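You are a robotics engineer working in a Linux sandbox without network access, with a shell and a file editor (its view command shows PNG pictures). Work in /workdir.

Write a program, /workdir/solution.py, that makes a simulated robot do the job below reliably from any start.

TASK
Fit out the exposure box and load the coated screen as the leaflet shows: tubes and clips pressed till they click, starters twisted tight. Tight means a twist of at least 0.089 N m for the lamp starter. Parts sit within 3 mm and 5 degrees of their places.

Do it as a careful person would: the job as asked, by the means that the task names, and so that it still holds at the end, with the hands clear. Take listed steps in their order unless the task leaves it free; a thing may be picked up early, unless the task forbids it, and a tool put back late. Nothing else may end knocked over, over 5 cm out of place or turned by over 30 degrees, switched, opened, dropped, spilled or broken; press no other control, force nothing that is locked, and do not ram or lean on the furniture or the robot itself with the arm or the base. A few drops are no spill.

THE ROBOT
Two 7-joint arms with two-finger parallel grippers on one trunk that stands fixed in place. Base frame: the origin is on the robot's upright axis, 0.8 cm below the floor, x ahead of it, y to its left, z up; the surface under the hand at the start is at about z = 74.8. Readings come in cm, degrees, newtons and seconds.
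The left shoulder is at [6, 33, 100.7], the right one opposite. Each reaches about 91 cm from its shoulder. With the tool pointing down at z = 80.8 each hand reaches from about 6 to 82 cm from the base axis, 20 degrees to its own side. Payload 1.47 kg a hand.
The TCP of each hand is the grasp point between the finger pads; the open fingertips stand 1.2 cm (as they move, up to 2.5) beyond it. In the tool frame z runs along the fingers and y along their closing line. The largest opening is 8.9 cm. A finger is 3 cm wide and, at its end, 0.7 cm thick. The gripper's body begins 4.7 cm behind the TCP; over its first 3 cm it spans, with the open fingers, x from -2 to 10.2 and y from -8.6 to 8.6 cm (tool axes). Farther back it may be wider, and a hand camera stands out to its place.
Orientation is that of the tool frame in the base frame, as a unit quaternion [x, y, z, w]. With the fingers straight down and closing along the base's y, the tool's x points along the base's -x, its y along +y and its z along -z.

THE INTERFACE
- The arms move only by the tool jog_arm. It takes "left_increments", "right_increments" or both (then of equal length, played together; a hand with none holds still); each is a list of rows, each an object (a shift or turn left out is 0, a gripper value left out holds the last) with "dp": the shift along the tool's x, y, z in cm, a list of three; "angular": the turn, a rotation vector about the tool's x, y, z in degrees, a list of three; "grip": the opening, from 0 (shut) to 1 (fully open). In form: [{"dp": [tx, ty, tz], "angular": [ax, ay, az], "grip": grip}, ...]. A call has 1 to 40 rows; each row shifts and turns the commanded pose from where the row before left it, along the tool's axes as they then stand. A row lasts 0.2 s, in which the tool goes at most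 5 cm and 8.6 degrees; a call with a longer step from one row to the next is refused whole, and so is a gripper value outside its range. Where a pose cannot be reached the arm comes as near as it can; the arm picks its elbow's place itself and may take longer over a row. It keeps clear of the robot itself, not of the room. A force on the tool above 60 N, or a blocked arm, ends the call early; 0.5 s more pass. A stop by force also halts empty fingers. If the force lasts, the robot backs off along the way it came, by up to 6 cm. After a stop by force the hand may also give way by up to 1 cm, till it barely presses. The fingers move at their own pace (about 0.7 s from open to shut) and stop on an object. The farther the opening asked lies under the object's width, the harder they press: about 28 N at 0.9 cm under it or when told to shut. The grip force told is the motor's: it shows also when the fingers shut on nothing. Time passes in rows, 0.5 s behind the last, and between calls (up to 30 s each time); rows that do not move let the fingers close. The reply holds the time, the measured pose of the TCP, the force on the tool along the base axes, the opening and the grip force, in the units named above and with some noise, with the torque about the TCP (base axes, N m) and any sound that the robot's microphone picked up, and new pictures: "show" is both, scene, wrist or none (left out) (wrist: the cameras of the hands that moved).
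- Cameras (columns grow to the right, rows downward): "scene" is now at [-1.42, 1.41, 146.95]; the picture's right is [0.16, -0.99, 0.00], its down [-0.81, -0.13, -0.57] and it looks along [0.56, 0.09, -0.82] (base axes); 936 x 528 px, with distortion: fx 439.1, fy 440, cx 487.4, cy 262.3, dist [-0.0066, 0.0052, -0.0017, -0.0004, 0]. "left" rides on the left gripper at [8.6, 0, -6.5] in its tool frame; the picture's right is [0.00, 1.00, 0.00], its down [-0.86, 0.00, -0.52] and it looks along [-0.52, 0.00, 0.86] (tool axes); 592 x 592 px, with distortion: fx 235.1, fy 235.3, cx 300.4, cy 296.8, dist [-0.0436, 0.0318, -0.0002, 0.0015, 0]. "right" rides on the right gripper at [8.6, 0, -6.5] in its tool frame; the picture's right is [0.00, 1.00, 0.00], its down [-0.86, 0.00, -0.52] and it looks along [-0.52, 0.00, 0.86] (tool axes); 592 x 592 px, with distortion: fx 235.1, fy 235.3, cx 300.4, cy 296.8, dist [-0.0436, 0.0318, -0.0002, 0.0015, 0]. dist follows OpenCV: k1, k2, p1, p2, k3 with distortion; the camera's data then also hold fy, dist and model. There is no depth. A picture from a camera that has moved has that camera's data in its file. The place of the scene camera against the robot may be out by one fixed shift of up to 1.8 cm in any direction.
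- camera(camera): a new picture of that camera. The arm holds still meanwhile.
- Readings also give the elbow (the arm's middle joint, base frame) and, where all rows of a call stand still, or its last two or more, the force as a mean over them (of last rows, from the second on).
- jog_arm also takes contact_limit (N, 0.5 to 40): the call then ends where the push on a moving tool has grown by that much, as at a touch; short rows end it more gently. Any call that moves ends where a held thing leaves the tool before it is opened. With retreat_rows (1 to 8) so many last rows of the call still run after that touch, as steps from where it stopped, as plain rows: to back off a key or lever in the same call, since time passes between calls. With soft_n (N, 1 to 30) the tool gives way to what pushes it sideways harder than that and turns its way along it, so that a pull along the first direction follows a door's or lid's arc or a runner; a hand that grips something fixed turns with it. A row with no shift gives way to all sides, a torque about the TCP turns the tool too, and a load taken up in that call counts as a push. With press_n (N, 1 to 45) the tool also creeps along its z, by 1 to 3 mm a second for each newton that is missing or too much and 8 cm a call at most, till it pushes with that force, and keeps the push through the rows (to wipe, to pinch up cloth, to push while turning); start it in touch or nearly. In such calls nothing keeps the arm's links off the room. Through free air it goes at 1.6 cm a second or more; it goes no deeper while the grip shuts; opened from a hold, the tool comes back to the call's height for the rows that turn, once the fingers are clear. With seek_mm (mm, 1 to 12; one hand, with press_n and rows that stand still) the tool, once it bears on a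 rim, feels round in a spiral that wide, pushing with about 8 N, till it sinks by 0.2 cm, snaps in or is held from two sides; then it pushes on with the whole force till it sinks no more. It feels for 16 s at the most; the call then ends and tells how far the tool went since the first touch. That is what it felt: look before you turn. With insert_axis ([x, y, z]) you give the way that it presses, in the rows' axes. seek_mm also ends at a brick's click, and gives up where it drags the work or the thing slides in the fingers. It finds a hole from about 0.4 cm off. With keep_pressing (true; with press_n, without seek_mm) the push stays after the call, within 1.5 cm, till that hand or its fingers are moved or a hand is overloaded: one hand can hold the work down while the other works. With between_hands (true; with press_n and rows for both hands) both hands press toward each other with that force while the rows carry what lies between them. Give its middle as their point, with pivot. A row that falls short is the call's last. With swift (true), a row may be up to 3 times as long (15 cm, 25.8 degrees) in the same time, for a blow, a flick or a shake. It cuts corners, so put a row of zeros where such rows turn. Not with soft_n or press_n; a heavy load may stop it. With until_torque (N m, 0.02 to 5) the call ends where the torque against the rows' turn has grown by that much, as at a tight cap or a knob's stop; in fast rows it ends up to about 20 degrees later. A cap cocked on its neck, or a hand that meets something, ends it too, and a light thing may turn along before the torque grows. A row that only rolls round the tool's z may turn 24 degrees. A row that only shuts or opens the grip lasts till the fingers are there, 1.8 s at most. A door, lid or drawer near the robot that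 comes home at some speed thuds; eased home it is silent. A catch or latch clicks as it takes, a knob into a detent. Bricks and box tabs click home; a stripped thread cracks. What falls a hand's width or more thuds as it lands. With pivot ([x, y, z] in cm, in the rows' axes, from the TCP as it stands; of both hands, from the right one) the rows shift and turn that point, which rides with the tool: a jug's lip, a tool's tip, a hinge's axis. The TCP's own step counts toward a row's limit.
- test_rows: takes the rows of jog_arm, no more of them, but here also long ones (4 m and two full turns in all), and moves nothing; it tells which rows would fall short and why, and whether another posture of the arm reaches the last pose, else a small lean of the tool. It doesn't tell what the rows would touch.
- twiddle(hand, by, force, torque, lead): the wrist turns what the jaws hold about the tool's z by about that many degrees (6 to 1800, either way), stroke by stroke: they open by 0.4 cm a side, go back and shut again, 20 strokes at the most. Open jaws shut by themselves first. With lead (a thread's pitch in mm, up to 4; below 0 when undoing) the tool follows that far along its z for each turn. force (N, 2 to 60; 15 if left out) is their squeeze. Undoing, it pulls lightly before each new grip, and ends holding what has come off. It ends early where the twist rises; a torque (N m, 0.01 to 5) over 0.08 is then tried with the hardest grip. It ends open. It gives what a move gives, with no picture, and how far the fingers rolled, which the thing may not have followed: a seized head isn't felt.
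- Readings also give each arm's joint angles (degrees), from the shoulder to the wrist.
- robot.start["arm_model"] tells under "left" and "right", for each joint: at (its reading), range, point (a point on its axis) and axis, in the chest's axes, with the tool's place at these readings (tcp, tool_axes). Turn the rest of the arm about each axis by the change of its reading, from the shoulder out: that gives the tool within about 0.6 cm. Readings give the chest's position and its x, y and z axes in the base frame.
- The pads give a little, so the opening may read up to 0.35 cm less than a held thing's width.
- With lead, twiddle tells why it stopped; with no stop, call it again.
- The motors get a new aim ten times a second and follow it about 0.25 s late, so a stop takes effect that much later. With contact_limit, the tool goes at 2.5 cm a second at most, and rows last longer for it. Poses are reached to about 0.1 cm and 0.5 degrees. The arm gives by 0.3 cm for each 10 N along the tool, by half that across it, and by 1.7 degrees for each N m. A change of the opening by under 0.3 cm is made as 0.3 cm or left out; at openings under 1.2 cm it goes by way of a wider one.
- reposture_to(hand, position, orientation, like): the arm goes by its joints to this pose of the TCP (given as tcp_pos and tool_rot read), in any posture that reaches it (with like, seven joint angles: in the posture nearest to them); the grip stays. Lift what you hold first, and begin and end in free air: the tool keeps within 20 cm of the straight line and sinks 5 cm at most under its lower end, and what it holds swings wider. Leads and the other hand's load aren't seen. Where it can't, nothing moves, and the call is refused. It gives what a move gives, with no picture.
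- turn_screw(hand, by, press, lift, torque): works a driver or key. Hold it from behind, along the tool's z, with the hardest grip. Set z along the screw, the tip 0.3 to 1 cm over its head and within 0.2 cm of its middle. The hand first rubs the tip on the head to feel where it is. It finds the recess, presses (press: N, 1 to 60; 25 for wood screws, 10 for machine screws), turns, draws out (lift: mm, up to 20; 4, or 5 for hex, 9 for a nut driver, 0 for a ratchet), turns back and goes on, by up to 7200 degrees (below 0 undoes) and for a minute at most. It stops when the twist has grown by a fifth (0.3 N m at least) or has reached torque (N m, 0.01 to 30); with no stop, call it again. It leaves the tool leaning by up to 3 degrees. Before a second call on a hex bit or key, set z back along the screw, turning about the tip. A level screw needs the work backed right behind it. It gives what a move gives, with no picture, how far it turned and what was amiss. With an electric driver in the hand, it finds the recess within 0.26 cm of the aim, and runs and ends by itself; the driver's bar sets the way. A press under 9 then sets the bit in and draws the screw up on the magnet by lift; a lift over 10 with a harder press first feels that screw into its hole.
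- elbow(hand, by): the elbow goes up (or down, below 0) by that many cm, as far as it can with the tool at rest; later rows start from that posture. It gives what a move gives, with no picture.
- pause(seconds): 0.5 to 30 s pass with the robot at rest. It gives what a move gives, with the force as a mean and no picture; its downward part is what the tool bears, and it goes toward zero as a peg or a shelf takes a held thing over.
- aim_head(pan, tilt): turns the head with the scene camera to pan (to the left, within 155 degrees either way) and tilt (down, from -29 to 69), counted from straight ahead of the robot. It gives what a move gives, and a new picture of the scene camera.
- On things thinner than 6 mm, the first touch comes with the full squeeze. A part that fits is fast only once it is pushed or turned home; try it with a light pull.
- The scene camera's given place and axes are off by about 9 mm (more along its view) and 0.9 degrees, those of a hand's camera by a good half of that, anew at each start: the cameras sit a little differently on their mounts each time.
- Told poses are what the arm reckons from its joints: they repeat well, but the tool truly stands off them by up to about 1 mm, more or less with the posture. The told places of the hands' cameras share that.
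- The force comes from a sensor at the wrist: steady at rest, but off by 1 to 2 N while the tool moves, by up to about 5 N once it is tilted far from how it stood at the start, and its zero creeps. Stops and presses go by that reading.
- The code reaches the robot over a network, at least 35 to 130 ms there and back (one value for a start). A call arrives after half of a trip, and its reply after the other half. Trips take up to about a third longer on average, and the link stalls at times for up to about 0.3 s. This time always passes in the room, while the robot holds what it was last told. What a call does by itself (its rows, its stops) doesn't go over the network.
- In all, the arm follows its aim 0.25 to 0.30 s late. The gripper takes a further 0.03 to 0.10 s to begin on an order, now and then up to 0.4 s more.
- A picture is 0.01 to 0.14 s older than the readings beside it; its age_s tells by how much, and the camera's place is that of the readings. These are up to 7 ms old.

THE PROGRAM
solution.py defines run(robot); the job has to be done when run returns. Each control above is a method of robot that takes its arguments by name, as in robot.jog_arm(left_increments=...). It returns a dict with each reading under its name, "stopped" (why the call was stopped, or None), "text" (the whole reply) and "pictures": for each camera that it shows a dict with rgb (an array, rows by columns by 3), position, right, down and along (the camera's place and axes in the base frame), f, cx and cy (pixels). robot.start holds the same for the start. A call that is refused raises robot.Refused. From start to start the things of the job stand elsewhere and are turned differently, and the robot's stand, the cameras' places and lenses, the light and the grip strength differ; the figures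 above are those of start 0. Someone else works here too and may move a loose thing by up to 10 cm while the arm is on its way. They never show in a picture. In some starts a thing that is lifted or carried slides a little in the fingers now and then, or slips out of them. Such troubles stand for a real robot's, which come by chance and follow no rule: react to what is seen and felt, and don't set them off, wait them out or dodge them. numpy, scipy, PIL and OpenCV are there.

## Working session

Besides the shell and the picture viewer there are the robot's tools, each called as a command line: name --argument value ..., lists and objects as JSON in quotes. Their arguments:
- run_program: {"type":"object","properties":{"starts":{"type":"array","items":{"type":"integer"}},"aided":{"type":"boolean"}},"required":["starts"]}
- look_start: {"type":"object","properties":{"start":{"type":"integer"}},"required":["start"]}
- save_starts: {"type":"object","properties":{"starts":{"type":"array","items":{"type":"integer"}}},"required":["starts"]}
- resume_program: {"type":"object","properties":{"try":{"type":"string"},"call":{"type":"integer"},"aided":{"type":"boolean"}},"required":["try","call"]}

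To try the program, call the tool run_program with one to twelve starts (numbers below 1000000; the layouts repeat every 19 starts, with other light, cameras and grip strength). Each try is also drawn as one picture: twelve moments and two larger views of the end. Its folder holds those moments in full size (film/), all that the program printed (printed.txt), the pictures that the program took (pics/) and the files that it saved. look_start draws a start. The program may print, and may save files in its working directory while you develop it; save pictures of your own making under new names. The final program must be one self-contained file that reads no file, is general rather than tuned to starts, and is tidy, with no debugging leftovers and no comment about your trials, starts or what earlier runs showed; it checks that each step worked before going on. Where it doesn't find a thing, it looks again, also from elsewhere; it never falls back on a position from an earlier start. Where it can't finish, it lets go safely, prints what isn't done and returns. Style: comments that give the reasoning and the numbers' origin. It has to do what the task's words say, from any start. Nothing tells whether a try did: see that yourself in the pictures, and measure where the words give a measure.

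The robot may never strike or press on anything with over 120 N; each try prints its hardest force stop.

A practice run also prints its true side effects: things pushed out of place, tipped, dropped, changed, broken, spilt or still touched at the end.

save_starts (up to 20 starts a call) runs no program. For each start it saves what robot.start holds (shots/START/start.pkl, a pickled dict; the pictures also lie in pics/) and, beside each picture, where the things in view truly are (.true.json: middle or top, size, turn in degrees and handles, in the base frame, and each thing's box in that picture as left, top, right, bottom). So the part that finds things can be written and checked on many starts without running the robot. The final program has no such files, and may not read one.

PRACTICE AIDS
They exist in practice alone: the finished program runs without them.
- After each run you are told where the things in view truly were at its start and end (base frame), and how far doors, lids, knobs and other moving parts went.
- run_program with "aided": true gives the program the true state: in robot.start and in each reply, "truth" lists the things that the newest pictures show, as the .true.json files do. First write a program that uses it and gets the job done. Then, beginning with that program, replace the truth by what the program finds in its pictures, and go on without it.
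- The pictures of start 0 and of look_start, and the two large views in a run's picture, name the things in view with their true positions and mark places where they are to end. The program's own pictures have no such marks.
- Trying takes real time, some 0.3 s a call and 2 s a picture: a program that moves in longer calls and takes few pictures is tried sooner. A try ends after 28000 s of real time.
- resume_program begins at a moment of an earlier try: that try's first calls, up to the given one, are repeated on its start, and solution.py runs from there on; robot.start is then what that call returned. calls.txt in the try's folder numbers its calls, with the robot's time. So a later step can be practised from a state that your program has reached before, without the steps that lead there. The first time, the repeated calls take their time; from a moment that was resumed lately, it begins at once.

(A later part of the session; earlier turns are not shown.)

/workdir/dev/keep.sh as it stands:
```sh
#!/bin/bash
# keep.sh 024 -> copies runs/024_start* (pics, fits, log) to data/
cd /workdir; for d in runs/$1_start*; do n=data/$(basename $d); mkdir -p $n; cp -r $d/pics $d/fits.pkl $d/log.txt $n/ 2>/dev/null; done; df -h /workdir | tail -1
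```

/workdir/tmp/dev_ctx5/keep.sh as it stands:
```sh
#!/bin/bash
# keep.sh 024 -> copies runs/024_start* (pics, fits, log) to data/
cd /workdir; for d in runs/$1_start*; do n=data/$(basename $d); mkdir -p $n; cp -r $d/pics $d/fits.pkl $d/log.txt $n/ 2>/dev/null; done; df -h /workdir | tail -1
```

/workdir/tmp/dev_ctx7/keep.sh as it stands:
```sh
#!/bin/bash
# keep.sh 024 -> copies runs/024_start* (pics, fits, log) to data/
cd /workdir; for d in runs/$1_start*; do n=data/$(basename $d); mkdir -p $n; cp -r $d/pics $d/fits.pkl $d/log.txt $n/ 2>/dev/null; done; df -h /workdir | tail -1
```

run_program --starts '[67,68,69,70,71,72,73,74,75,76,77,78]' --aided true

```text
start 67: the program ran to its end; ended at 1334 s after 825 calls; force stops 0; side effects: none; picture: runs/039_start67/film.png
truly, at the start (base frame, cm): exposure box middle [51.5, 25.8, 78.7], turned -83.0 degrees; acrylic pane middle [40.5, 65.8, 76.9], turned -87.0 degrees; coated screen middle [71.7, 68.6, 76.5], turned -169.0 degrees; pressure pad middle [72.7, -8.7, 78.2], turned -87.0 degrees; steel weight middle [62.2, 1.3, 78.5], turned 93.0 degrees; steel weight middle [62.6, -6.7, 78.5], turned 93.0 degrees; lamp tube middle [41.1, -10.3, 76.7], turned -87.0 degrees; lamp tube middle [45.8, -10.1, 76.7], turned -87.0 degrees; lamp tube middle [50.5, -9.8, 76.7], turned -87.0 degrees; lamp starter middle [58.9, 7.1, 75.8], turned -151.0 degrees; lamp starter middle [56.9, -3.7, 76.4], turned 101.0 degrees; lamp starter middle [56.5, -8.8, 77.2], turned 93.0 degrees; pane clip middle [57.3, -15.7, 76.3], turned -50.0 degrees; pane clip middle [60.3, -23.3, 76.3], turned 171.0 degrees; pane clip middle [63.3, -14.4, 76.3], turned 93.0 degrees; pane clip middle [71.4, -31.8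, 75.7], turned 154.0 degrees
truly, at the end (base frame, cm): exposure box middle [51.5, 25.8, 78.7], turned -83.0 degrees; acrylic pane middle [51.5, 25.8, 82.5], turned -83.0 degrees; coated screen middle [51.5, 25.8, 82.6], turned 97.0 degrees; pressure pad middle [51.4, 25.7, 84.4], turned -83.0 degrees; steel weight middle [52.5, 17.7, 87.8], turned 100.0 degrees; steel weight middle [50.5, 33.7, 87.8], turned 129.0 degrees; lamp tube middle [57.3, 29.5, 77.9], turned -83.0 degrees; lamp tube middle [45.0, 28.1, 77.9], turned -83.0 degrees; lamp starter middle [46.8, 13.0, 78.6], turned -59.0 degrees; lamp starter middle [59.1, 14.4, 78.6], turned 70.0 degrees; pane clip middle [63.2, 38.3, 82.5], turned -14.0 degrees; pane clip middle [37.2, 35.2, 82.5], turned 148.0 degrees; pane clip middle [65.8, 16.5, 82.5], turned 130.0 degrees; pane clip middle [39.8, 13.3, 82.5], turned -154.0 degrees; pane board middle [49.9, 66.3, 75.1], turned -87.0 degrees
All parts are fitted.
calls 825 pics 100 time 1334 cpu 101

start 68: the program ran to its end; ended at 1386 s after 853 calls; force stops 0; side effects: none; picture: runs/039_start68/film.png
truly, at the start (base frame, cm): exposure box middle [46.9, 26.7, 77.0], turned -76.0 degrees; acrylic pane middle [30.6, 61.9, 75.2], turned -75.0 degrees; coated screen middle [52.8, 67.7, 74.8], turned -75.0 degrees; pressure pad middle [79.0, -3.4, 76.4], turned -111.0 degrees; steel weight middle [58.9, 7.9, 76.8], turned -173.0 degrees; steel weight middle [61.8, -3.1, 76.8], turned 104.0 degrees; lamp tube middle [41.5, -10.9, 75.0], turned -76.0 degrees; lamp tube middle [46.0, -9.7, 75.0], turned -76.0 degrees; lamp tube middle [50.6, -8.5, 75.0], turned -76.0 degrees; lamp starter middle [53.6, 4.1, 75.5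], turned 104.0 degrees; lamp starter middle [53.0, -2.0, 74.8], turned 29.0 degrees; lamp starter middle [56.2, -6.3, 75.5], turned 104.0 degrees; pane clip middle [66.3, -11.7, 74.6], turned -157.0 degrees; pane clip middle [47.7, -24.7, 74.4], turned 69.0 degrees; pane clip middle [60.2, -17.4, 74.6], turned 69.0 degrees; pane clip middle [67.6, -31.2, 74.0], turned -167.0 degrees
truly, at the end (base frame, cm): exposure box middle [46.9, 26.6, 77.0], turned -76.0 degrees; acrylic pane middle [46.9, 26.6, 80.8], turned -76.0 degrees; coated screen middle [47.0, 26.6, 80.9], turned -76.0 degrees; pressure pad middle [47.0, 26.7, 82.7], turned -76.0 degrees; steel weight middle [45.0, 34.3, 86.1], turned -128.0 degrees; steel weight middle [48.9, 18.8, 86.1], turned 119.0 degrees; lamp tube middle [52.1, 31.1, 76.2], turned -76.0 degrees; lamp tube middle [40.1, 28.0, 76.2], turned -75.0 degrees; lamp starter middle [49.9, 14.8, 76.9], turned 74.0 degrees; lamp starter middle [55.9, 16.4, 76.9], turned -70.0 degrees; lamp starter middle [43.9, 13.3, 76.9], turned 89.0 degrees; pane clip middle [31.5, 34.1, 80.8], turned -68.0 degrees; pane clip middle [56.8, 40.6, 80.8], turned -143.0 degrees; pane clip middle [62.3, 19.2, 80.8], turned 127.0 degrees; pane clip middle [36.9, 12.7, 80.8], turned -103.0 degrees; pane board middle [39.7, 64.3, 73.4], turned -75.0 degrees
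All parts are fitted.
calls 853 pics 103 time 1386 cpu 106

start 69: the program ran to its end; ended at 1114 s after 709 calls; force stops 0; side effects: none; picture: runs/039_start69/film.png
truly, at the start (base frame, cm): exposure box middle [55.0, 1.0, 78.5], turned 171.0 degrees; acrylic pane middle [51.3, 47.0, 76.7], turned -98.0 degrees; coated screen middle [82.5, 39.3, 76.3], turned 165.0 degrees; pressure pad middle [66.7, -39.1, 77.9], turned 65.0 degrees; steel weight middle [53.2, -19.8, 78.3], turned 80.0 degrees; steel weight middle [51.9, -27.7, 78.3], turned 80.0 degrees; lamp tube middle [30.1, -26.5, 76.5], turned -100.0 degrees; lamp tube middle [34.8, -27.3, 76.5], turned -100.0 degrees; lamp tube middle [39.4, -28.1, 76.5], turned -100.0 degrees; lamp starter middle [47.3, -17.8, 77.0], turned 80.0 degrees; lamp starter middle [46.4, -23.1, 77.0], turned 80.0 degrees; lamp starter middle [45.5, -28.4, 77.0], turned 80.0 degrees; pane clip middle [44.5, -34.2, 76.1], turned 80.0 degrees; pane clip middle [43.4, -40.4, 76.1], turned 80.0 degrees; pane clip middle [55.1, -35.0, 76.1], turned -80.0 degrees; pane clip middle [53.3, -44.4, 76.1], turned -15.0 degrees
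truly, at the end (base frame, cm): exposure box middle [55.0, 0.9, 78.5], turned 171.0 degrees; acrylic pane middle [55.0, 0.9, 82.3], turned -9.0 degrees; coated screen middle [54.9, 1.0, 82.4], turned 171.0 degrees; pressure pad middle [54.9, 0.8, 84.2], turned -8.0 degrees; steel weight middle [47.2, 2.1, 87.6], turned 102.0 degrees; steel weight middle [62.9, -0.2, 87.6], turned 117.0 degrees; lamp tube middle [57.0, -5.7, 77.7], turned -9.0 degrees; lamp tube middle [58.0, 0.4, 77.7], turned -9.0 degrees; lamp tube middle [58.9, 6.6, 77.7], turned -9.0 degrees; lamp starter middle [43.9, 8.9, 78.4], turned 56.0 degrees; lamp starter middle [42.0, -3.3, 78.4], turned 87.0 degrees; pane clip middle [67.9, 12.1, 82.3], turned 177.0 degrees; pane clip middle [46.2, 15.6, 82.3], turned 148.0 degrees; pane clip middle [42.1, -10.3, 82.3], turned -42.0 degrees; pane clip middle [63.8, -13.8, 82.3], turned 21.0 degrees; lamp board middle [46.5, -29.3, 75.4], turned -100.0 degrees
All parts are fitted.
calls 709 pics 90 time 1114 cpu 85

start 70: the program ran to its end; ended at 1593 s after 943 calls; force stops 0; side effects: none; picture: runs/039_start70/film.png
truly, at the start (base frame, cm): exposure box middle [62.2, 8.9, 77.0], turned -99.0 degrees; acrylic pane middle [55.5, 50.0, 75.2], turned -98.0 degrees; coated screen middle [81.3, 48.7, 74.8], turned 91.0 degrees; pressure pad middle [77.5, -33.5, 76.4], turned 51.0 degrees; steel weight middle [68.8, -14.3, 76.8], turned -22.0 degrees; steel weight middle [60.9, -24.2, 76.8], turned 83.0 degrees; lamp tube middle [39.2, -23.8, 75.0], turned -97.0 degrees; lamp tube middle [43.8, -24.4, 75.0], turned -97.0 degrees; lamp tube middle [48.5, -25.1, 75.0], turned -97.0 degrees; lamp starter middle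 [57.4, -36.9, 74.7], turned 120.0 degrees; lamp starter middle [55.3, -19.8, 75.5], turned 83.0 degrees; lamp starter middle [55.9, -24.7, 74.7], turned 105.0 degrees; pane clip middle [53.8, -31.0, 74.6], turned 83.0 degrees; pane clip middle [47.0, -38.9, 74.6], turned -16.0 degrees; pane clip middle [60.2, -31.8, 74.6], turned 83.0 degrees; pane clip middle [60.7, -46.9, 74.0], turned 74.0 degrees
truly, at the end (base frame, cm): exposure box middle [62.2, 9.0, 77.0], turned -99.0 degrees; acrylic pane middle [62.2, 9.0, 80.8], turned -99.0 degrees; coated screen middle [62.3, 9.0, 80.9], turned -99.0 degrees; pressure pad middle [62.3, 9.0, 82.7], turned 81.0 degrees; steel weight middle [61.1, 1.2, 86.1], turned 0.0 degrees; steel weight middle [63.6, 16.9, 86.1], turned 148.0 degrees; lamp tube middle [68.8, 10.9, 76.2], turned -100.0 degrees; lamp tube middle [62.7, 11.9, 76.2], turned -99.0 degrees; lamp tube middle [56.6, 12.9, 76.2], turned -99.0 degrees; lamp starter middle [54.1, -2.1, 76.9], turned -95.0 degrees; pane clip middle [76.9, 17.7, 80.7], turned 103.0 degrees; pane clip middle [51.1, 21.9, 80.7], turned 139.0 degrees; pane clip middle [47.5, 0.2, 80.7], turned 103.0 degrees; pane clip middle [73.4, -4.0, 80.7], turned 171.0 degrees
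acrylic pane: something is in the hand's way
pressure pad: the pressure pad is not where it was
All parts are fitted.
calls 943 pics 115 time 1593 cpu 119

start 71: the program ran to its end; ended at 1173 s after 757 calls; force stops 0; side effects: none; picture: runs/039_start71/film.png
truly, at the start (base frame, cm): exposure box middle [57.6, 32.6, 78.4], turned -84.0 degrees; acrylic pane middle [44.7, 72.0, 76.6], turned -87.0 degrees; coated screen middle [75.3, 78.4, 76.2], turned -13.0 degrees; pressure pad middle [83.9, 0.1, 77.8], turned 180.0 degrees; steel weight middle [65.3, 8.8, 78.2], turned 94.0 degrees; steel weight middle [65.8, 0.8, 78.2], turned 94.0 degrees; lamp tube middle [44.4, -3.1, 76.4], turned -86.0 degrees; lamp tube middle [49.1, -2.8, 76.4], turned -86.0 degrees; lamp tube middle [53.8, -2.5, 76.4], turned -86.0 degrees; lamp starter middle [59.1, 9.4, 76.9], turned 94.0 degrees; lamp starter middle [59.4, 4.0, 76.9], turned 94.0 degrees; lamp starter middle [59.7, -1.4, 76.9], turned 94.0 degrees; pane clip middle [60.1, -7.3, 76.0], turned 94.0 degrees; pane clip middle [57.6, -17.0, 75.9], turned 151.0 degrees; pane clip middle [66.6, -6.9, 76.0], turned 94.0 degrees; pane clip middle [68.3, -12.3, 76.0], turned 151.0 degrees
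truly, at the end (base frame, cm): exposure box middle [57.4, 32.6, 78.4], turned -84.0 degrees; acrylic pane middle [57.4, 32.6, 82.2], turned 96.0 degrees; coated screen middle [57.4, 32.7, 82.3], turned -84.0 degrees; pressure pad middle [57.3, 32.6, 84.1], turned 96.0 degrees; steel weight middle [58.3, 24.6, 87.5], turned 99.0 degrees; steel weight middle [56.6, 40.6, 87.5], turned 129.0 degrees; lamp tube middle [63.3, 36.2, 77.6], turned -84.0 degrees; lamp tube middle [51.0, 34.9, 77.6], turned -84.0 degrees; lamp starter middle [52.5, 19.8, 78.3], turned 69.0 degrees; lamp starter middle [64.8, 21.1, 78.3], turned 55.0 degrees; pane clip middle [43.3, 42.2, 82.2], turned 144.0 degrees; pane clip middle [71.6, 23.0, 82.2], turned 109.0 degrees; pane clip middle [69.4, 44.8, 82.2], turned 128.0 degrees; pane clip middle [45.5, 20.3, 82.2], turned -169.0 degrees; pane board middle [54.1, 72.5, 74.8], turned -87.0 degrees
All parts are fitted.
calls 757 pics 94 time 1174 cpu 93

start 72: the program ran to its end; ended at 1495 s after 886 calls; force stops 0; side effects: none; picture: runs/039_start72/film.png
truly, at the start (base frame, cm): exposure box middle [59.1, 12.1, 77.1], turned -3.0 degrees; acrylic pane middle [50.8, 54.1, 75.3], turned 93.0 degrees; coated screen middle [73.9, 45.9, 74.9], turned -91.0 degrees; pressure pad middle [77.1, -30.0, 76.5], turned -93.0 degrees; steel weight middle [66.0, -9.1, 76.7], turned -131.0 degrees; steel weight middle [61.3, -22.2, 76.9], turned 88.0 degrees; lamp tube middle [39.5, -23.9, 75.1], turned -92.0 degrees; lamp tube middle [44.2, -24.1, 75.1], turned -92.0 degrees; lamp tube middle [48.9, -24.3, 75.1], turned -92.0 degrees; lamp starter middle [59.9, -30.2, 74.8], turned 80.0 degrees; lamp starter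 middle [55.2, -18.4, 75.6], turned 88.0 degrees; lamp starter middle [55.7, -25.4, 74.8], turned 81.0 degrees; pane clip middle [54.8, -29.7, 74.7], turned 88.0 degrees; pane clip middle [54.5, -36.0, 74.7], turned 88.0 degrees; pane clip middle [65.9, -33.1, 74.7], turned 9.0 degrees; pane clip middle [67.4, -42.2, 74.1], turned 24.0 degrees
truly, at the end (base frame, cm): exposure box middle [59.1, 12.1, 77.1], turned -3.0 degrees; acrylic pane middle [59.1, 12.1, 80.9], turned -3.0 degrees; coated screen middle [59.1, 12.2, 81.0], turned 177.0 degrees; pressure pad middle [59.2, 12.1, 82.8], turned -3.0 degrees; steel weight middle [67.1, 11.7, 86.2], turned 178.0 degrees; steel weight middle [51.2, 12.7, 86.2], turned 114.0 degrees; lamp tube middle [56.4, 18.4, 76.3], turned -3.0 degrees; lamp tube middle [56.1, 12.2, 76.3], turned -3.0 degrees; lamp tube middle [55.8, 6.0, 76.3], turned 177.0 degrees; lamp starter middle [71.6, 17.6, 77.0], turned -73.0 degrees; pane clip middle [70.8, 24.5, 80.9], turned 76.0 degrees; pane clip middle [47.4, -0.4, 80.9], turned 128.0 degrees; pane clip middle [48.8, 25.8, 80.9], turned 119.0 degrees; pane clip middle [69.3, -1.6, 80.9], turned 4.0 degrees
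pressure pad: the pressure pad is not in its place
All parts are fitted.
calls 886 pics 109 time 1495 cpu 106

start 73: the program ran to its end; ended at 1204 s after 759 calls; force stops 0; side effects: none; picture: runs/039_start73/film.png
truly, at the start (base frame, cm): exposure box middle [46.4, 29.3, 77.5], turned -3.0 degrees; acrylic pane middle [36.9, 66.5, 75.7], turned -86.0 degrees; coated screen middle [59.9, 68.3, 75.3], turned -86.0 degrees; pressure pad middle [74.7, -4.9, 76.9], turned 55.0 degrees; steel weight middle [57.2, 9.6, 77.0], turned 89.0 degrees; steel weight middle [58.2, -1.5, 77.3], turned -178.0 degrees; lamp tube middle [35.7, -8.1, 75.4], turned -84.0 degrees; lamp tube middle [40.3, -7.7, 75.4], turned -84.0 degrees; lamp tube middle [45.0, -7.2, 75.4], turned -84.0 degrees; lamp starter middle [49.9, 4.8, 76.0], turned 96.0 degrees; lamp starter middle [50.4, -0.6, 76.0], turned 96.0 degrees; lamp starter middle [51.0, -6.0, 76.0], turned 96.0 degrees; pane clip middle [51.5, -11.8, 75.1], turned 96.0 degrees; pane clip middle [56.6, -19.2, 75.1], turned -169.0 degrees; pane clip middle [58.0, -11.2, 75.1], turned 96.0 degrees; pane clip middle [62.4, -27.6, 74.5], turned -100.0 degrees
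truly, at the end (base frame, cm): exposure box middle [46.4, 29.3, 77.5], turned -3.0 degrees; acrylic pane middle [46.4, 29.2, 81.3], turned 178.0 degrees; coated screen middle [46.4, 29.2, 81.4], turned -2.0 degrees; pressure pad middle [46.4, 29.2, 83.2], turned -3.0 degrees; steel weight middle [38.4, 29.6, 86.6], turned 137.0 degrees; steel weight middle [54.4, 28.9, 86.6], turned -151.0 degrees; lamp tube middle [43.7, 35.6, 76.7], turned -3.0 degrees; lamp tube middle [43.4, 29.4, 76.7], turned -2.0 degrees; lamp tube middle [43.1, 23.2, 76.7], turned 177.0 degrees; lamp starter middle [58.9, 34.9, 77.4], turned 108.0 degrees; pane clip middle [56.8, 15.7, 81.2], turned 125.0 degrees; pane clip middle [36.0, 42.9, 81.2], turned -107.0 degrees; pane clip middle [58.0, 41.9, 81.2], turned 155.0 degrees; pane clip middle [34.8, 16.7, 81.2], turned -47.0 degrees; pane board middle [46.3, 67.2, 73.9], turned -86.0 degrees
pane clip: the pane clip is not where it was
coated screen: the coated screen is not in its place
All parts are fitted.
calls 759 pics 105 time 1204 cpu 95

start 74: the program ran to its end; ended at 1576 s after 953 calls; force stops 0; side effects: none; picture: runs/039_start74/film.png
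truly, at the start (base frame, cm): exposure box middle [52.7, 25.0, 77.1], turned 17.0 degrees; acrylic pane middle [37.6, 60.4, 75.4], turned -71.0 degrees; coated screen middle [62.0, 70.6, 74.9], turned 90.0 degrees; pressure pad middle [81.1, -4.5, 76.6], turned 23.0 degrees; steel weight middle [70.6, 5.3, 77.0], turned 158.0 degrees; steel weight middle [64.5, -7.5, 77.0], turned 104.0 degrees; lamp tube middle [44.1, -15.3, 75.1], turned -76.0 degrees; lamp tube middle [48.7, -14.1, 75.1], turned -76.0 degrees; lamp tube middle [53.2, -12.9, 75.1], turned -76.0 degrees; lamp starter middle [68.2, -16.5, 74.9], turned 53.0 degrees; lamp starter middle [57.6, -5.5, 75.6], turned 104.0 degrees; lamp starter middle [56.8, -10.4, 74.9], turned -118.0 degrees; pane clip middle [61.9, -17.5, 74.8], turned -34.0 degrees; pane clip middle [55.6, -27.2, 74.7], turned -157.0 degrees; pane clip middle [50.0, 1.5, 74.6], turned -53.0 degrees; pane clip middle [75.5, -27.1, 74.2], turned -157.0 degrees
truly, at the end (base frame, cm): exposure box middle [52.6, 25.0, 77.1], turned 17.0 degrees; acrylic pane middle [52.7, 25.0, 81.0], turned -163.0 degrees; coated screen middle [52.7, 25.1, 81.0], turned 17.0 degrees; pressure pad middle [52.7, 25.0, 82.9], turned 17.0 degrees; steel weight middle [60.4, 27.4, 86.2], turned 175.0 degrees; steel weight middle [45.1, 22.6, 86.2], turned 122.0 degrees; lamp tube middle [49.8, 24.1, 76.3], turned 17.0 degrees; lamp tube middle [48.0, 30.0, 76.3], turned 17.0 degrees; lamp starter middle [62.5, 34.4, 77.0], turned -55.0 degrees; pane clip middle [38.3, 34.3, 80.9], turned 118.0 degrees; pane clip middle [67.0, 15.6, 80.9], turned 0.0 degrees; pane clip middle [59.4, 40.7, 80.9], turned 26.0 degrees; pane clip middle [45.9, 9.2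, 80.9], turned -110.0 degrees; pane board middle [43.0, 62.8, 73.5], turned -76.0 degrees
All parts are fitted.
calls 953 pics 110 time 1576 cpu 121

start 75: the program ran to its end; ended at 1319 s after 806 calls; force stops 0; side effects: none; picture: runs/039_start75/film.png
truly, at the start (base frame, cm): exposure box middle [51.4, 23.5, 78.3], turned -87.0 degrees; acrylic pane middle [42.5, 64.3, 76.5], turned -86.0 degrees; coated screen middle [71.8, 69.9, 76.1], turned 108.0 degrees; pressure pad middle [69.9, -18.6, 77.8], turned 101.0 degrees; steel weight middle [59.0, -0.4, 78.1], turned -141.0 degrees; steel weight middle [58.1, -11.8, 78.1], turned 80.0 degrees; lamp tube middle [35.3, -13.9, 76.2], turned -86.0 degrees; lamp tube middle [40.0, -13.6, 76.2], turned -86.0 degrees; lamp tube middle [44.7, -13.3, 76.2], turned -86.0 degrees; lamp starter middle [48.5, 2.4, 75.7], turned 124.0 degrees; lamp starter middle [50.3, -6.8, 76.8], turned 94.0 degrees; lamp starter middle [50.7, -12.2, 76.8], turned 94.0 degrees; pane clip middle [51.1, -18.1, 75.9], turned 94.0 degrees; pane clip middle [41.7, -27.4, 75.9], turned 59.0 degrees; pane clip middle [57.6, -17.6, 75.9], turned 94.0 degrees; pane clip middle [58.2, -32.5, 75.3], turned -164.0 degrees
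truly, at the end (base frame, cm): exposure box middle [51.4, 23.5, 78.3], turned -87.0 degrees; acrylic pane middle [51.4, 23.6, 82.1], turned -87.0 degrees; coated screen middle [51.5, 23.5, 82.2], turned -87.0 degrees; pressure pad middle [51.4, 23.4, 84.0], turned 93.0 degrees; steel weight middle [51.1, 31.5, 87.4], turned -109.0 degrees; steel weight middle [51.9, 15.4, 87.4], turned 98.0 degrees; lamp tube middle [57.4, 26.8, 77.5], turned -88.0 degrees; lamp tube middle [45.1, 26.2, 77.5], turned -87.0 degrees; lamp starter middle [45.7, 11.1, 78.2], turned 10.0 degrees; lamp starter middle [51.9, 11.3, 78.2], turned 66.0 degrees; lamp starter middle [58.1, 11.6, 78.2], turned 67.0 degrees; pane clip middle [65.0, 13.1, 82.0], turned 127.0 degrees; pane clip middle [64.0, 35.1, 82.0], turned 119.0 degrees; pane clip middle [37.8, 33.9, 82.0], turned 53.0 degrees; pane clip middle [38.8, 11.9, 82.0], turned -115.0 degrees; pane board middle [51.8, 65.0, 74.7], turned -86.0 degrees
All parts are fitted.
calls 806 pics 99 time 1319 cpu 96

start 76: the program ran to its end; ended at 1286 s after 758 calls; force stops 0; side effects: none; picture: runs/039_start76/film.png
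truly, at the start (base frame, cm): exposure box middle [46.5, 22.0, 78.7], turned -6.0 degrees; acrylic pane middle [35.3, 63.0, 77.0], turned -90.0 degrees; coated screen middle [67.6, 64.8, 76.5], turned 40.0 degrees; pressure pad middle [65.3, -19.4, 78.2], turned 102.0 degrees; steel weight middle [50.3, -0.9, 78.6], turned 90.0 degrees; steel weight middle [50.3, -8.9, 78.6], turned 90.0 degrees; lamp tube middle [28.7, -11.3, 76.7], turned -90.0 degrees; lamp tube middle [33.4, -11.3, 76.7], turned -90.0 degrees; lamp tube middle [38.1, -11.3, 76.7], turned -90.0 degrees; lamp starter middle [55.2, -17.6, 76.5], turned 155.0 degrees; lamp starter middle [44.1, -5.3, 77.2], turned 90.0 degrees; lamp starter middle [45.1, -9.1, 76.5], turned -77.0 degrees; pane clip middle [42.7, -15.7, 76.4], turned 90.0 degrees; pane clip middle [44.0, -22.9, 76.4], turned 90.0 degrees; pane clip middle [50.6, -16.6, 76.4], turned 90.0 degrees; pane clip middle [54.7, -31.6, 75.8], turned -8.0 degrees
truly, at the end (base frame, cm): exposure box middle [46.5, 22.0, 78.7], turned -6.0 degrees; acrylic pane middle [46.5, 22.1, 82.6], turned 174.0 degrees; coated screen middle [46.5, 22.0, 82.6], turned -6.0 degrees; pressure pad middle [46.5, 21.9, 84.5], turned -6.0 degrees; steel weight middle [54.5, 21.1, 87.8], turned 113.0 degrees; steel weight middle [38.5, 22.8, 87.8], turned 113.0 degrees; lamp tube middle [44.2, 28.5, 77.9], turned -6.0 degrees; lamp tube middle [43.5, 22.3, 77.9], turned -6.0 degrees; lamp tube middle [42.9, 16.2, 77.9], turned -6.0 degrees; lamp starter middle [59.3, 26.8, 78.6], turned 144.0 degrees; pane clip middle [58.9, 33.8, 82.5], turned 144.0 degrees; pane clip middle [34.2, 10.2, 82.5], turned 114.0 degrees; pane clip middle [37.0, 36.2, 82.5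], turned 144.0 degrees; pane clip middle [56.0, 7.8, 82.5], turned 29.0 degrees; pane board middle [44.7, 62.9, 75.1], turned -90.0 degrees
All parts are fitted.
calls 758 pics 92 time 1286 cpu 92

start 77: the program ran to its end; ended at 1562 s after 995 calls; force stops 0; side effects: none; picture: runs/039_start77/film.png
truly, at the start (base frame, cm): exposure box middle [48.7, 20.7, 77.2], turned -91.0 degrees; acrylic pane middle [43.5, 61.4, 75.4], turned -91.0 degrees; coated screen middle [75.7, 64.3, 74.9], turned 64.0 degrees; pressure pad middle [71.3, -18.8, 76.6], turned 77.0 degrees; steel weight middle [67.8, 0.6, 76.8], turned 97.0 degrees; steel weight middle [55.5, -10.9, 77.0], turned 155.0 degrees; lamp tube middle [33.3, -13.9, 75.1], turned -91.0 degrees; lamp tube middle [38.0, -14.0, 75.1], turned -91.0 degrees; lamp tube middle [42.7, -14.1, 75.1], turned -91.0 degrees; lamp starter middle [49.0, -2.8, 75.7], turned 89.0 degrees; lamp starter middle [48.8, -8.2, 75.7], turned 89.0 degrees; lamp starter middle [47.1, -11.5, 74.9], turned 80.0 degrees; pane clip middle [41.0, 0.3, 74.7], turned 119.0 degrees; pane clip middle [48.4, -25.8, 74.8], turned 89.0 degrees; pane clip middle [59.0, -19.7, 74.8], turned -143.0 degrees; pane clip middle [60.0, -29.7, 74.6], turned 161.0 degrees
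truly, at the end (base frame, cm): exposure box middle [48.7, 20.8, 77.2], turned -91.0 degrees; acrylic pane middle [48.6, 20.8, 81.0], turned -91.0 degrees; coated screen middle [48.7, 20.8, 81.1], turned 89.0 degrees; pressure pad middle [48.7, 20.8, 82.9], turned 89.0 degrees; steel weight middle [49.0, 28.7, 86.3], turned 128.0 degrees; steel weight middle [48.5, 12.7, 86.3], turned 169.0 degrees; lamp tube middle [54.9, 23.6, 76.4], turned -91.0 degrees; lamp tube middle [42.5, 23.9, 76.4], turned -91.0 degrees; lamp starter middle [42.2, 8.7, 77.1], turned 57.0 degrees; lamp starter middle [48.4, 8.6, 77.1], turned 87.0 degrees; lamp starter middle [54.6, 8.4, 77.1], turned -11.0 degrees; pane clip middle [35.8, 32.1, 80.9], turned -157.0 degrees; pane clip middle [61.5, 9.4, 80.9], turned 47.0 degrees; pane clip middle [35.3, 10.1, 80.9], turned -99.0 degrees; pane clip middle [62.0, 31.4, 80.9], turned -36.0 degrees; pane board middle [52.9, 61.2, 73.6], turned -91.0 degrees
pane clip: it found no way there; nothing moved
All parts are fitted.
calls 995 pics 116 time 1562 cpu 135

start 78: the program ran to its end; ended at 1576 s after 988 calls; force stops 0; side effects: none; picture: runs/039_start78/film.png
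truly, at the start (base frame, cm): exposure box middle [63.0, 26.4, 78.7], turned 170.0 degrees; acrylic pane middle [64.7, 69.6, 77.0], turned -104.0 degrees; coated screen middle [87.1, 64.1, 76.5], turned -104.0 degrees; pressure pad middle [73.3, -9.6, 78.2], turned -101.0 degrees; steel weight middle [65.6, 2.7, 78.6], turned 79.0 degrees; steel weight middle [64.0, -5.2, 78.6], turned 79.0 degrees; lamp tube middle [42.3, -3.4, 76.7], turned -101.0 degrees; lamp tube middle [46.9, -4.3, 76.7], turned -101.0 degrees; lamp tube middle [51.5, -5.2, 76.7], turned -101.0 degrees; lamp starter middle [49.5, 8.8, 76.5], turned -4.0 degrees; lamp starter middle [58.6, -0.4, 77.2], turned 79.0 degrees; lamp starter middle [55.6, -6.1, 76.5], turned 31.0 degrees; pane clip middle [56.9, -12.2, 76.4], turned -115.0 degrees; pane clip middle [43.9, -18.5, 76.2], turned -161.0 degrees; pane clip middle [62.8, -12.8, 76.4], turned 79.0 degrees; pane clip middle [63.3, -30.6, 75.8], turned -53.0 degrees
truly, at the end (base frame, cm): exposure box middle [62.6, 26.4, 78.7], turned 171.0 degrees; acrylic pane middle [62.6, 26.4, 82.6], turned 171.0 degrees; coated screen middle [62.6, 26.5, 82.6], turned 171.0 degrees; pressure pad middle [62.5, 26.4, 84.5], turned -10.0 degrees; steel weight middle [70.3, 25.2, 87.8], turned 99.0 degrees; steel weight middle [54.6, 27.8, 87.8], turned 99.0 degrees; lamp tube middle [64.6, 19.8, 77.9], turned -10.0 degrees; lamp tube middle [66.6, 32.0, 77.9], turned -9.0 degrees; lamp starter middle [51.6, 34.5, 78.6], turned 85.0 degrees; lamp starter middle [49.6, 22.2, 78.6], turned -79.0 degrees; pane clip middle [71.4, 11.7, 82.5], turned -92.0 degrees; pane clip middle [53.9, 41.1, 82.5], turned -51.0 degrees; pane clip middle [75.6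, 37.5, 82.5], turned 127.0 degrees; pane clip middle [49.7, 15.2, 82.5], turned -4.0 degrees
All parts are fitted.
calls 988 pics 116 time 1576 cpu 115
```

```bash
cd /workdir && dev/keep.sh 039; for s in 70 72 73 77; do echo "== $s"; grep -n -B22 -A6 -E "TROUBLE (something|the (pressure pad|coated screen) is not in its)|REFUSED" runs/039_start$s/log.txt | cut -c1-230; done
```

```text
/dev/vda        252G   13G   69G  16% /
== 70
333-[535 902 p55]   fit acrylic pane 2 step [ 0.01  0.02  0.01 -1.85 -1.53  3.76] share 0.01 err [ 3.87 -0.56  0.04]
334-[535 902 p55]   fit acrylic pane 2 step [-0.08  0.03 -0.05  1.05  0.58  2.39] share 0.03 err [ 2.55 -0.44 -0.01]
335-[535 902 p55]   fit acrylic pane 2 step [-0.32  0.06  0.09 -0.01 -0.79  0.34] share 0.13 err [ 0.99 -0.19  0.14]
336-[535 902 p55]   fit acrylic pane 2 step [ 0.17 -0.01 -0.05 -0.23  0.75 -0.5 ] share 0.10 err [-1.05  0.11  0.02]
337-[535 902 p55]   fit acrylic pane 2 step [-0.01  0.05 -0.01 -0.99 -1.9  -0.99] share 0.03 err [-2.6   0.38  0.07]
338-[535 902 p55]   fit acrylic pane 2 step [-0.06  0.03  0.02 -2.27  4.31  0.48] share 0.03 err [-3.76  0.59  0.11]
339-[535 902 p55]   fit acrylic pane 2 step [ 0.02  0.01 -0.   -1.9   0.52  0.02] share 0.02 err [-5.07  0.74  0.1 ]
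340-[535 902 p55]   fit acrylic pane 2 step [-0.01  0.    0.02  0.    0.    0.03] share 0.77 err [ 0.03 -0.06  0.08]
341-[543 912 p55]   close_on left acrylic pane@[55.53 49.94 73.73] 
342-[544 914 p55]    => w 1.19 F [0.8 0.8 0.2] j [  -6.   21.  -24.  127.   28.   47. -149.]
343-[544 914 p55]   tip_up left 58.00 0.42
344-[545 915 p55]    tip left P[55.53 49.94 73.73] 52.58 0.42
345-[546 921 p55]     => F [-1.12  0.54 -9.36] M [0.04 0.24 0.11] w 1.19
346-[546 921 p55]    => tip 53 F [-1.12  0.54 -9.36] M [0.04 0.24 0.11] w 1.19
347-[548 923 p56]   in hand acrylic pane step [ 0.01 -0.    0.01] [-1.3  0.1 -0.1] share 0.82 was err [ 0.24 -0.01  0.15] tilt 53 now err [ 0.04 -0.03  0.01] tilt 53
348-[548 923 p56]   => True WEIGHT acrylic pane 5.8 w 1.19
349-[548 923 p56]  place opt(left c4.2 lean15 op2.8 [62.29  8.94 79.28]) P[0.  0.  6.2]
350-[549 930 p56]   tip left P[62.29  8.94 79.28] 10.00 0.42
351-[550 936 p56]    => F [-1.18  0.22 -5.84] M [-0.27  0.08 -0.18] w 1.19
352-[551 936 p57]   in hand acrylic pane step [ 0.   -0.01 -0.01] [ 0.6 -0.5 -0. ] share 0.82 was err [-0.02 -0.   -0.04] tilt 9 now err [0.02 0.02 0.07] tilt 9
353-[551 936 p57]   fit exposure box 1 step [-0.12 -0.05  0.    0.   -0.   -0.1 ] share 0.84 err [-0.02 -0.01 -0.02]
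354-[552 938 p57]   STOPPED jog_arm  the force on the tool changed by as much as was asked; the commanded 
355:[553 940 p57]   TROUBLE something is in the hand's way
356-[553 940 p57]  empty_hands
357-[554 942 p57]   STOPPED jog_arm  the force on the tool changed by as much as was asked; the commanded 
358-[554 942 p57]   tip left P[62.38  9.02 79.62] 1.00
359-[555 944 p57]    => F [-5.71  1.11 -3.9 ] M [ 0.39 -0.07  0.12] w 1.19
360-[559 950 p57]  look_again acrylic pane
361-[565 964 p60]   review  
== 72
524-[717 1212 p81]   fit pressure pad 1 step [ 0.   -0.03 -0.    0.15 -0.15 -0.16] share 0.28 err [-0.23 -2.52  0.03] tilt 6
525-[717 1212 p81]   fit pressure pad 1 step [ 0.08  1.27 -0.    0.15  0.04 -0.06] share 0.75 err [-0.06  0.07  0.03] tilt 6
526-[717 1212 p81]   fit pressure pad 1 step [-0.08 -1.23  0.01 -0.39  0.07  0.18] share 0.72 err [-0.05  0.2   0.05] tilt 6
527-[717 1212 p81]   fit pressure pad 1 step [ 0.02  0.14 -0.    0.06 -0.1  -0.13] share 0.26 err [0.12 2.84 0.04] tilt 6
528-[717 1212 p81]   fit pressure pad 1 step [ 0.02  0.13 -0.    0.02 -0.05 -0.16] share 0.22 err [0.2  4.13 0.04] tilt 6
529-[717 1212 p81]   fit pressure pad 1 step [-0.   -0.17  0.    0.06 -0.04 -0.13] share 0.24 err [0.27 5.12 0.05] tilt 6
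530-[717 1212 p81]   fit pressure pad 2 step [ 0.02  0.05  0.03 -0.14 -0.06  0.13] share 0.81 err [-0.04  0.17  0.07] tilt 6
531-[725 1221 p81]   close_on right pressure pad@[ 76.75 -29.82  73.78] 
532-[726 1223 p81]    => w 5.00 F [ 1.  -0.4  1.7] j [ -3.  54.   9.  66. -11.  51.  12.]
533-[727 1224 p81]   => True WEIGHT pressure pad 3.5 w 5.00
534-[727 1224 p81]  place opt(right c2.4 lean15 op6.6 [59.2  11.99 80.15]) P[0.   0.   0.17]
535-[730 1231 p82]   in hand pressure pad step [ 0. -0.  0.] [ 0. -0. -0.] share 0.09 was err [-0.05 -0.05  0.42] now err [-0.05 -0.05  0.42]
536-[730 1231 p82]   fit exposure box 1 step [-0.07  0.1  -0.07 -0.   -0.    0.07] share 0.75 err [-0.    0.09  0.01]
537-[732 1234 p83]   in hand pressure pad step [ 0. -0.  0.] [-0. -0.  0.] share 0.20 was err [-0.07 -0.01  0.41] now err [-0.07 -0.01  0.41]
538-[732 1234 p83]   fit exposure box 2 step [ 0.02 -0.01 -0.    0.   -0.    0.04] share 0.70 err [0.01 0.07 0.01]
539-[734 1237 p83]   lay_in right P[59.13 12.18 86.2 ]
540-[734 1237 p83]    press P[59.13 12.18 86.2 ] 5.00
541-[747 1254 p83]     => 0.36 F [-0.01 -0.61  6.1 ] click False
542-[749 1256 p83]    => True off [ 0.02 -0.    0.35] F [-0.2  -1.52  8.1 ] M [-0.02  0.01  0.06] 0.35:1.0/6.2 0.35:1.5/8.1
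543-[752 1262 p83]   check_laid right pressure pad@[59.14 12.07 80.08] P[0.   0.   0.17]
544-[755 1266 p85]    fit exposure box 2 step [-0.01  0.01 -0.01  0.   -0.    0.01] share 0.74 err [ 0.    0.09 -0.01]
545-[755 1266 p85]    fit pressure pad 2 step [ 0.    0.25  0.05  0.13 -0.15  0.44] share 0.94 err [-0.07  0.03  0.11]
546:[755 1266 p85]    TROUBLE the pressure pad is not in its place
547-[755 1266 p85]  empty_hands
548-[755 1266 p85]  look_again pressure pad
549-[762 1292 p88]   review  
550-[762 1292 p88]    fit exposure box 3 step [ 0.03 -0.11  0.    0.   -0.   -0.07] share 0.75 err [ 0.04 -0.02 -0.01]
551-[762 1292 p88]    fit steel weight 3 step [ 0.12 -0.16 -0.09  0.73 -0.36  0.08] share 0.68 err [ 0.17 -0.09 -0.03] tilt 11
552-[762 1292 p88]    fit pressure pad 3 step [ 0.09 -0.02  0.02  0.85 -0.18 -0.17] share 0.81 err [ 0.01 -0.03  0.13]
== 73
482-[533 870 p69]   fit coated screen 2 step [ 0.01 -0.   -0.01 -0.02 -0.48  0.12] share 0.35 err [-1.28 -0.16 -0.03]
483-[533 870 p69]   fit coated screen 2 step [ 0.04 -0.   -0.    0.02 -0.49  0.12] share 0.35 err [ 1.35  0.03 -0.02]
484-[533 870 p69]   fit coated screen 2 step [-0.09 -0.01  0.    0.01 -0.03 -0.01] share 0.39 err [ 2.52  0.12 -0.02]
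485-[533 870 p69]   fit coated screen 2 step [-0.1  -0.01  0.    0.04 -0.14  0.04] share 0.22 err [ 3.8   0.22 -0.02]
486-[533 870 p69]   fit coated screen 2 step [ 0.01  0.01 -0.    0.02  0.04  0.13] share 0.20 err [ 5.22  0.33 -0.02]
487-[533 870 p69]   fit coated screen 2 step [0.   0.   0.   0.   0.   0.02] share 0.65 err [ 0.02 -0.06 -0.02]
488-[541 880 p69]   close_on left coated screen@[59.92 68.24 74.18] 
489-[542 880 p69]    => w 2.51 F [ 0.01 -0.2  -0.31] j [-24.  37.   4.  99.  -3.  44. -15.]
490-[544 883 p70]   in hand coated screen step [ 0.01 -0.01  0.01] [ 0.  -0.4  0. ] share 0.61 was err [0.02 0.02 0.03] now err [0.04 0.03 0.03]
491-[544 883 p70]   => True WEIGHT coated screen 2.3 w 2.51
492-[544 883 p70]  place opt(left c0.8 lean0 op4.1 [46.25 29.12 80.26]) P[0.  0.  0.5]
493-[546 890 p71]   in hand coated screen step [-0.02 -0.    0.01] [ 0.1 -0.1 -0. ] share 0.84 was err [ 0.04  0.02 -0.01] tilt 1 now err [ 0.04 -0.01  0.  ] tilt 1
494-[546 890 p71]   fit exposure box 1 step [ 0.01  0.02  0.03  0.   -0.    0.05] share 0.60 err [ 0.   -0.13 -0.  ]
495-[548 893 p72]   in hand coated screen step [-0.01 -0.03  0.01] [-0.1 -0.1 -0.1] share 0.84 was err [ 0.02 -0.01  0.03] now err [-0.01 -0.04  0.  ]
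496-[548 893 p72]   fit exposure box 2 step [-0.02 -0.03 -0.03 -0.    0.    0.06] share 0.58 err [-0.02 -0.15 -0.03]
497-[552 898 p72]   lay_in left P[60.11 28.6  83.25]
498-[552 898 p72]    press P[60.11 28.6  83.25] 3.80
499-[559 906 p72]     => -0.00 F [0.19 0.72 5.6 ] click False
500-[573 922 p72]    => True off [-0.   -0.04 -0.09] F [-1.3  0.8  5.2] M [ 0.3   0.04 -0.04] -0.01:1.5/4.1 -0.03:0.9/3.2 -0.04:2.2/3.7 -0.04:2.0/4.6 -0.03:3.1/3.3 -0.03:2.7/4.5 -0.06:5.2/6.3 -0.05:3.4/4.5 -0.05:2.4/3.5 -0.06:0.7/
501-[576 926 p72]   check_laid left coated screen@[46.24 29.12 80.27] P[0.  0.  0.5]
502-[579 929 p74]    fit exposure box 2 step [0.   0.08 0.02 0.   0.   0.06] share 0.60 err [-0.02 -0.07 -0.01]
503-[579 929 p74]    fit coated screen 2 step [ 0.19 -0.07  0.   -0.2   0.14 -0.09] share 0.93 err [-0.06 -0.07 -0.01]
504:[579 929 p74]    TROUBLE the coated screen is not in its place
505-[579 929 p74]  empty_hands
506-[579 929 p74]  look_again coated screen
507-[585 948 p77]   review  
508-[585 948 p77]    fit exposure box 3 step [ 0.01  0.04 -0.   -0.    0.    0.03] share 0.71 err [-0.01 -0.04 -0.01]
509-[585 948 p77]    fit steel weight 2 step [ 0.08 -0.16  0.01  0.45 -0.67  0.01] share 0.69 err [ 0.05 -0.15  0.06]
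510-[585 948 p77]    fit steel weight 2 step [-0.01 -0.02 -0.    0.   -0.    0.  ] share 0.69 err [ 0.05 -0.16  0.06]
== 77
370-[583 916 p59]      => -0.02 F [ 0.71 -1.7  17.5 ] click False
371-[584 920 p59]     heard: snap
372-[584 920 p59]     => True off [-0.02 -0.05 -0.11] F [ 0.6  -1.9  13.19]
373-[584 920 p59]    => True off [-0.02 -0.05 -0.11] F [ 0.6  -1.9  13.19] M [ 0.03 -0.06  0.01] 
374-[587 923 p59]  pick pane clip@[ 48.43 -25.76  73.79] opt(right c1.3 lean12 op3.4 [ 48.43 -25.76  73.79]) opt(right c1.0 lean12 op3.4 [35.97 32.11 80.15])
375-[590 932 p60]   fit pane clip 1 step [-0.02 -0.1   0.01 -0.2   0.12 -0.  ] share 0.90 err [ 0.01 -0.06 -0.06]
376-[593 937 p61]   fit pane clip 1 step [ 0.09 -0.07  0.01 -0.18  0.03 -0.  ] share 0.89 err [ 0.1  -0.12 -0.05]
377-[593 937 p61]   fit pane clip 2 step [-0.03  0.14  0.25 -1.35 -0.71  0.  ] share 0.91 err [0.06 0.04 0.2 ]
378-[593 937 p61]   fit pane clip 2 step [  0.    -0.02   0.08 -10.87  -1.99  -0.49] share 0.74 err [ 0.04 -0.05  0.28]
379-[593 937 p61]   fit pane clip 2 step [  0.04  -0.02  -0.    -9.66 -13.75   0.49] share 0.88 err [0.08 0.04 0.21]
380-[593 937 p61]   fit pane clip 2 step [  0.04   0.02   0.01   6.18 -14.42   0.62] share 0.91 err [0.07 0.06 0.22]
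381-[593 937 p61]   fit pane clip 2 step [ 0.    0.04  0.03 13.57 -0.2   0.01] share 0.90 err [0.07 0.07 0.23]
382-[593 937 p61]   fit pane clip 2 step [-0.03  0.03  0.04  6.07 12.73 -0.37] share 0.91 err [0.05 0.06 0.25]
383-[593 937 p61]   fit pane clip 2 step [-0.04 -0.01  0.03 -9.75 13.14 -0.59] share 0.90 err [0.05 0.06 0.23]
384-[593 937 p61]   fit pane clip 2 step [-0.    0.01 -0.01 -0.   -0.   -0.  ] share 0.89 err [0.07 0.03 0.19]
385-[601 945 p61]   close_on right pane clip@[ 48.47 -25.77  74.04] 
386-[602 946 p61]    => w 1.81 F [0.31 0.1  0.19] j [ 144.  -19. -139.  136.   -2.   32. -100.]
387-[603 947 p61]   => True WEIGHT pane clip 0.0 w 1.81
388-[603 947 p61]  place opt(right c1.0 lean12 op3.4 [35.97 32.11 80.15]) P[-11.   -13.1    6.72]
389-[604 951 p61]   TEXT right hand out of reach, approached as far as the arm can: row 17 (row 17: joint 1 at its end (1 is at the shoulder); short by 2.7 cm and 2.0 degrees)
390-[606 953 p61]   TEXT right hand out of reach, approached as far as the arm can: row 1 (row 1: joint 1 at its end (1 is at the shoulder); short by 1.0 cm and 0.0 degrees)
391-[606 953 p61]   reposture P[ 35.08   1.33 103.43]
392:[607 953 p61]    REFUSED reposture_to it found no way there; nothing moved
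393-[607 953 p61]  empty_hands
394-[607 953 p61]   set_down opt(right c1.1 lean12 op3.4 [52.96 10.73 80.13])
395-[610 959 p62]    in hand pane clip step [ 0.01 -0.    0.01] [ 0. -0.  0.] share 0.97 was err [ 0.14 -0.02  0.25] now err [ 0.15 -0.01  0.25]
396-[610 959 p62]    fit exposure box 1 step [-0.01 -0.01  0.04  0.   -0.    0.03] share 0.62 err [0.07 0.07 0.17]
397-[612 962 p63]    in hand pane clip step [-0.01 -0.    0.  ] [ 0.  -0.1  0. ] share 0.99 was err [0.09 0.01 0.34] now err [0.08 0.01 0.33]
398-[612 962 p63]    fit exposure box 2 step [ 0.01  0.01  0.03 -0.   -0.   -0.06] share 0.59 err [0.08 0.08 0.19]
```

```bash
cd /workdir && grep -n -E "=> w |reposture|TEXT|=====|REFUSED" runs/039_start77/log.txt | cut -c1-200; echo; echo "joint-3 extremes over all runs"; for f in data/03[2569]_start*/log.txt; do grep -o -E "=> w .* j \[.*\]" $f | sed 's/.*j \[//; s/\]//' | awk -v f=$f '{a=$3<0?-$3:$3; if(a>60) print f,$0}'; done; grep -c -E "TEXT.*out of reach" data/03[2569]_start*/log.txt | grep -v ":0"
```

```text
2:[0 0 p0]   reposture P[ 28.61 -55.63 106.3 ]
3:[1 4 p0]   reposture P[ 28.6   55.63 106.3 ]
117:[35 90 p15]  ===== lamp tube
124:[50 144 p17]    => w 1.57 F [ 0.5  -0.39 -0.3 ] j [ 38.  33.  23. 111. -19.  41. -19.]
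149:[109 222 p21]    => w 1.57 F [-0.5   0.21 -0.3 ] j [ 37.  37.  21. 104. -18.  43. -24.]
174:[164 300 p25]    => w 1.57 F [ 1.   0.3 -0.2] j [  9.  12.  17. 141.  -7.  27. -56.]
193:[208 358 p27]  ===== lamp starter
200:[223 392 p29]    => w 2.13 F [0.2 0.3 0.2] j [ 15.  34.  28. 106. -22.  45.   9.]
217:[272 454 p33]    => w 2.13 F [-0.6  0.2  0.4] j [ 21.  40.  27.  96. -23.  49. -32.]
234:[336 537 p37]    => w 2.08 F [-0.1 -0.2 -0.5] j [ 34.  44.  16.  90. -14.  48.  46.]
239:[345 556 p38]    => w 2.13 F [-1.31 -0.07  0.82] j [  49.   -6.  -24.  133.   53.   46. -102.]
255:[407 644 p41]      => w 2.08 F [ 1.27 -1.98  0.01] j [  7.   0.  20. 132.  68.  46.  68.]
267:[440 701 p45]    => w 2.08 F [0.  0.4 0. ] j [-25.  37. -21. 102.  18.  44.  57.]
272:[450 723 p46]    => w 2.13 F [-1.02 -0.35 -0.08] j [  57.   -7.  -32.  134.   51.   45. -100.]
282:[490 776 p48]  ===== acrylic pane
320:[506 803 p50]    => w 1.19 F [ 0.3 -0.7  2.8] j [-27.   9. -19. 146.   8.  26.  36.]
341:[545 859 p55]  ===== pane clip
354:[562 888 p57]    => w 1.76 F [0.11 0.6  1.6 ] j [ 156.  -40. -138.  108.  -36.   46.   23.]
366:[577 909 p59]     TEXT the right tool went since the first touch: [-0.11, -0.06, -0.94]
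386:[602 946 p61]    => w 1.81 F [0.31 0.1  0.19] j [ 144.  -19. -139.  136.   -2.   32. -100.]
389:[604 951 p61]   TEXT right hand out of reach, approached as far as the arm can: row 17 (row 17: joint 1 at its end (1 is at the shoulder); short by 2.7 cm and 2.0 degrees)
390:[606 953 p61]   TEXT right hand out of reach, approached as far as the arm can: row 1 (row 1: joint 1 at its end (1 is at the shoulder); short by 1.0 cm and 0.0 degrees)
391:[606 953 p61]   reposture P[ 35.08   1.33 103.43]
392:[607 953 p61]    REFUSED reposture_to it found no way there; nothing moved
456:[646 1032 p68]    => w 1.76 F [ 0.11 -0.51  0.2 ] j [ 51.  22. -28. 116.  14.  46. -16.]
468:[660 1057 p70]     TEXT the left tool went since the first touch: [0.08, 0.01, 0.01]
498:[693 1119 p74]    => w 1.76 F [ 0.2 -0.3 -0.2] j [ 24.  35. -29. 109.  44.  49.  52.]
519:[724 1169 p78]    => w 1.81 F [-0.2  0.   0.3] j [  8.   7.  22. 134.  -4.  39.   2.]
531:[738 1189 p80]     TEXT the left tool went since the first touch: [0.14, -0.02, -0.98]
550:[767 1236 p82]    => w 1.76 F [-1.2 -0.3  1.8] j [ 18.  25.  26. 122. -22.  43. -29.]
571:[799 1275 p86]    => w 1.76 F [ 0.4  0.1 -0.2] j [ -3.  12.   6. 127.  -2.  41.   3.]
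587:[824 1305 p88]  ===== coated screen
641:[838 1325 p90]    => w 2.48 F [0.2 0.3 0.5] j [-17.  54.   1.  68.  -2.  61. -41.]
656:[874 1376 p95]  ===== pressure pad
662:[889 1400 p97]    => w 1.59 F [ 0.4  0.2 -0.1] j [  2.  50.   9.  72.   9.  58. -74.]
676:[919 1438 p101]  ===== steel weight
683:[934 1468 p103]    => w 2.35 F [-0.8  -0.01 -0.3 ] j [36. 48.  8. 73. -8. 59.  1.]
703:[969 1513 p109]    => w 2.35 F [ 0.5 -0.4  0.2] j [ 20.  52.   6.  69.   9.  54. -14.]

joint-3 extremes over all runs
data/036_start62/log.txt  140.  -30. -133.  124.  -35.   40.   31.
data/036_start62/log.txt  136.  -28. -137.  126.  -31.   38.   21.
data/036_start64/log.txt  150.  -42. -143.  100.  -32.   49.   22.
data/036_start64/log.txt  150.  -60. -144.   68.  -35.   62.   23.
data/036_start65/log.txt  145.  -29. -143.  117.  -26.   42.   18.
data/039_start77/log.txt  156.  -40. -138.  108.  -36.   46.   23.
data/039_start77/log.txt  144.  -19. -139.  136.   -2.   32. -100.
data/039_start78/log.txt -127.    8.  151.  132.   49.   48.  -98.
data/039_start78/log.txt -171.  -52.  127.  101.   46.   40.   13.
data/039_start78/log.txt -121.  -59.  149.   65.   29.   64.  -17.
data/039_start78/log.txt -125.  -59.  153.   66.   32.   50.  -21.
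data/039_start78/log.txt -105.  -57.  149.   68.   20.   68.  -59.
data/039_start78/log.txt -122.  -59.  151.   64.   27.   64.  -16.
data/039_start78/log.txt -175.  -72.  135.   55.   75.   50.  -62.
data/039_start78/log.txt -131.  -64.  154.   59.   17.   36.   19.
data/039_start78/log.txt -135.  -52.  151.   69.   26.   65.  -16.
data/039_start78/log.txt -131.  -60.  148.   56.   30.   72.   -8.
data/036_start64/log.txt:2
data/039_start77/log.txt:2
```

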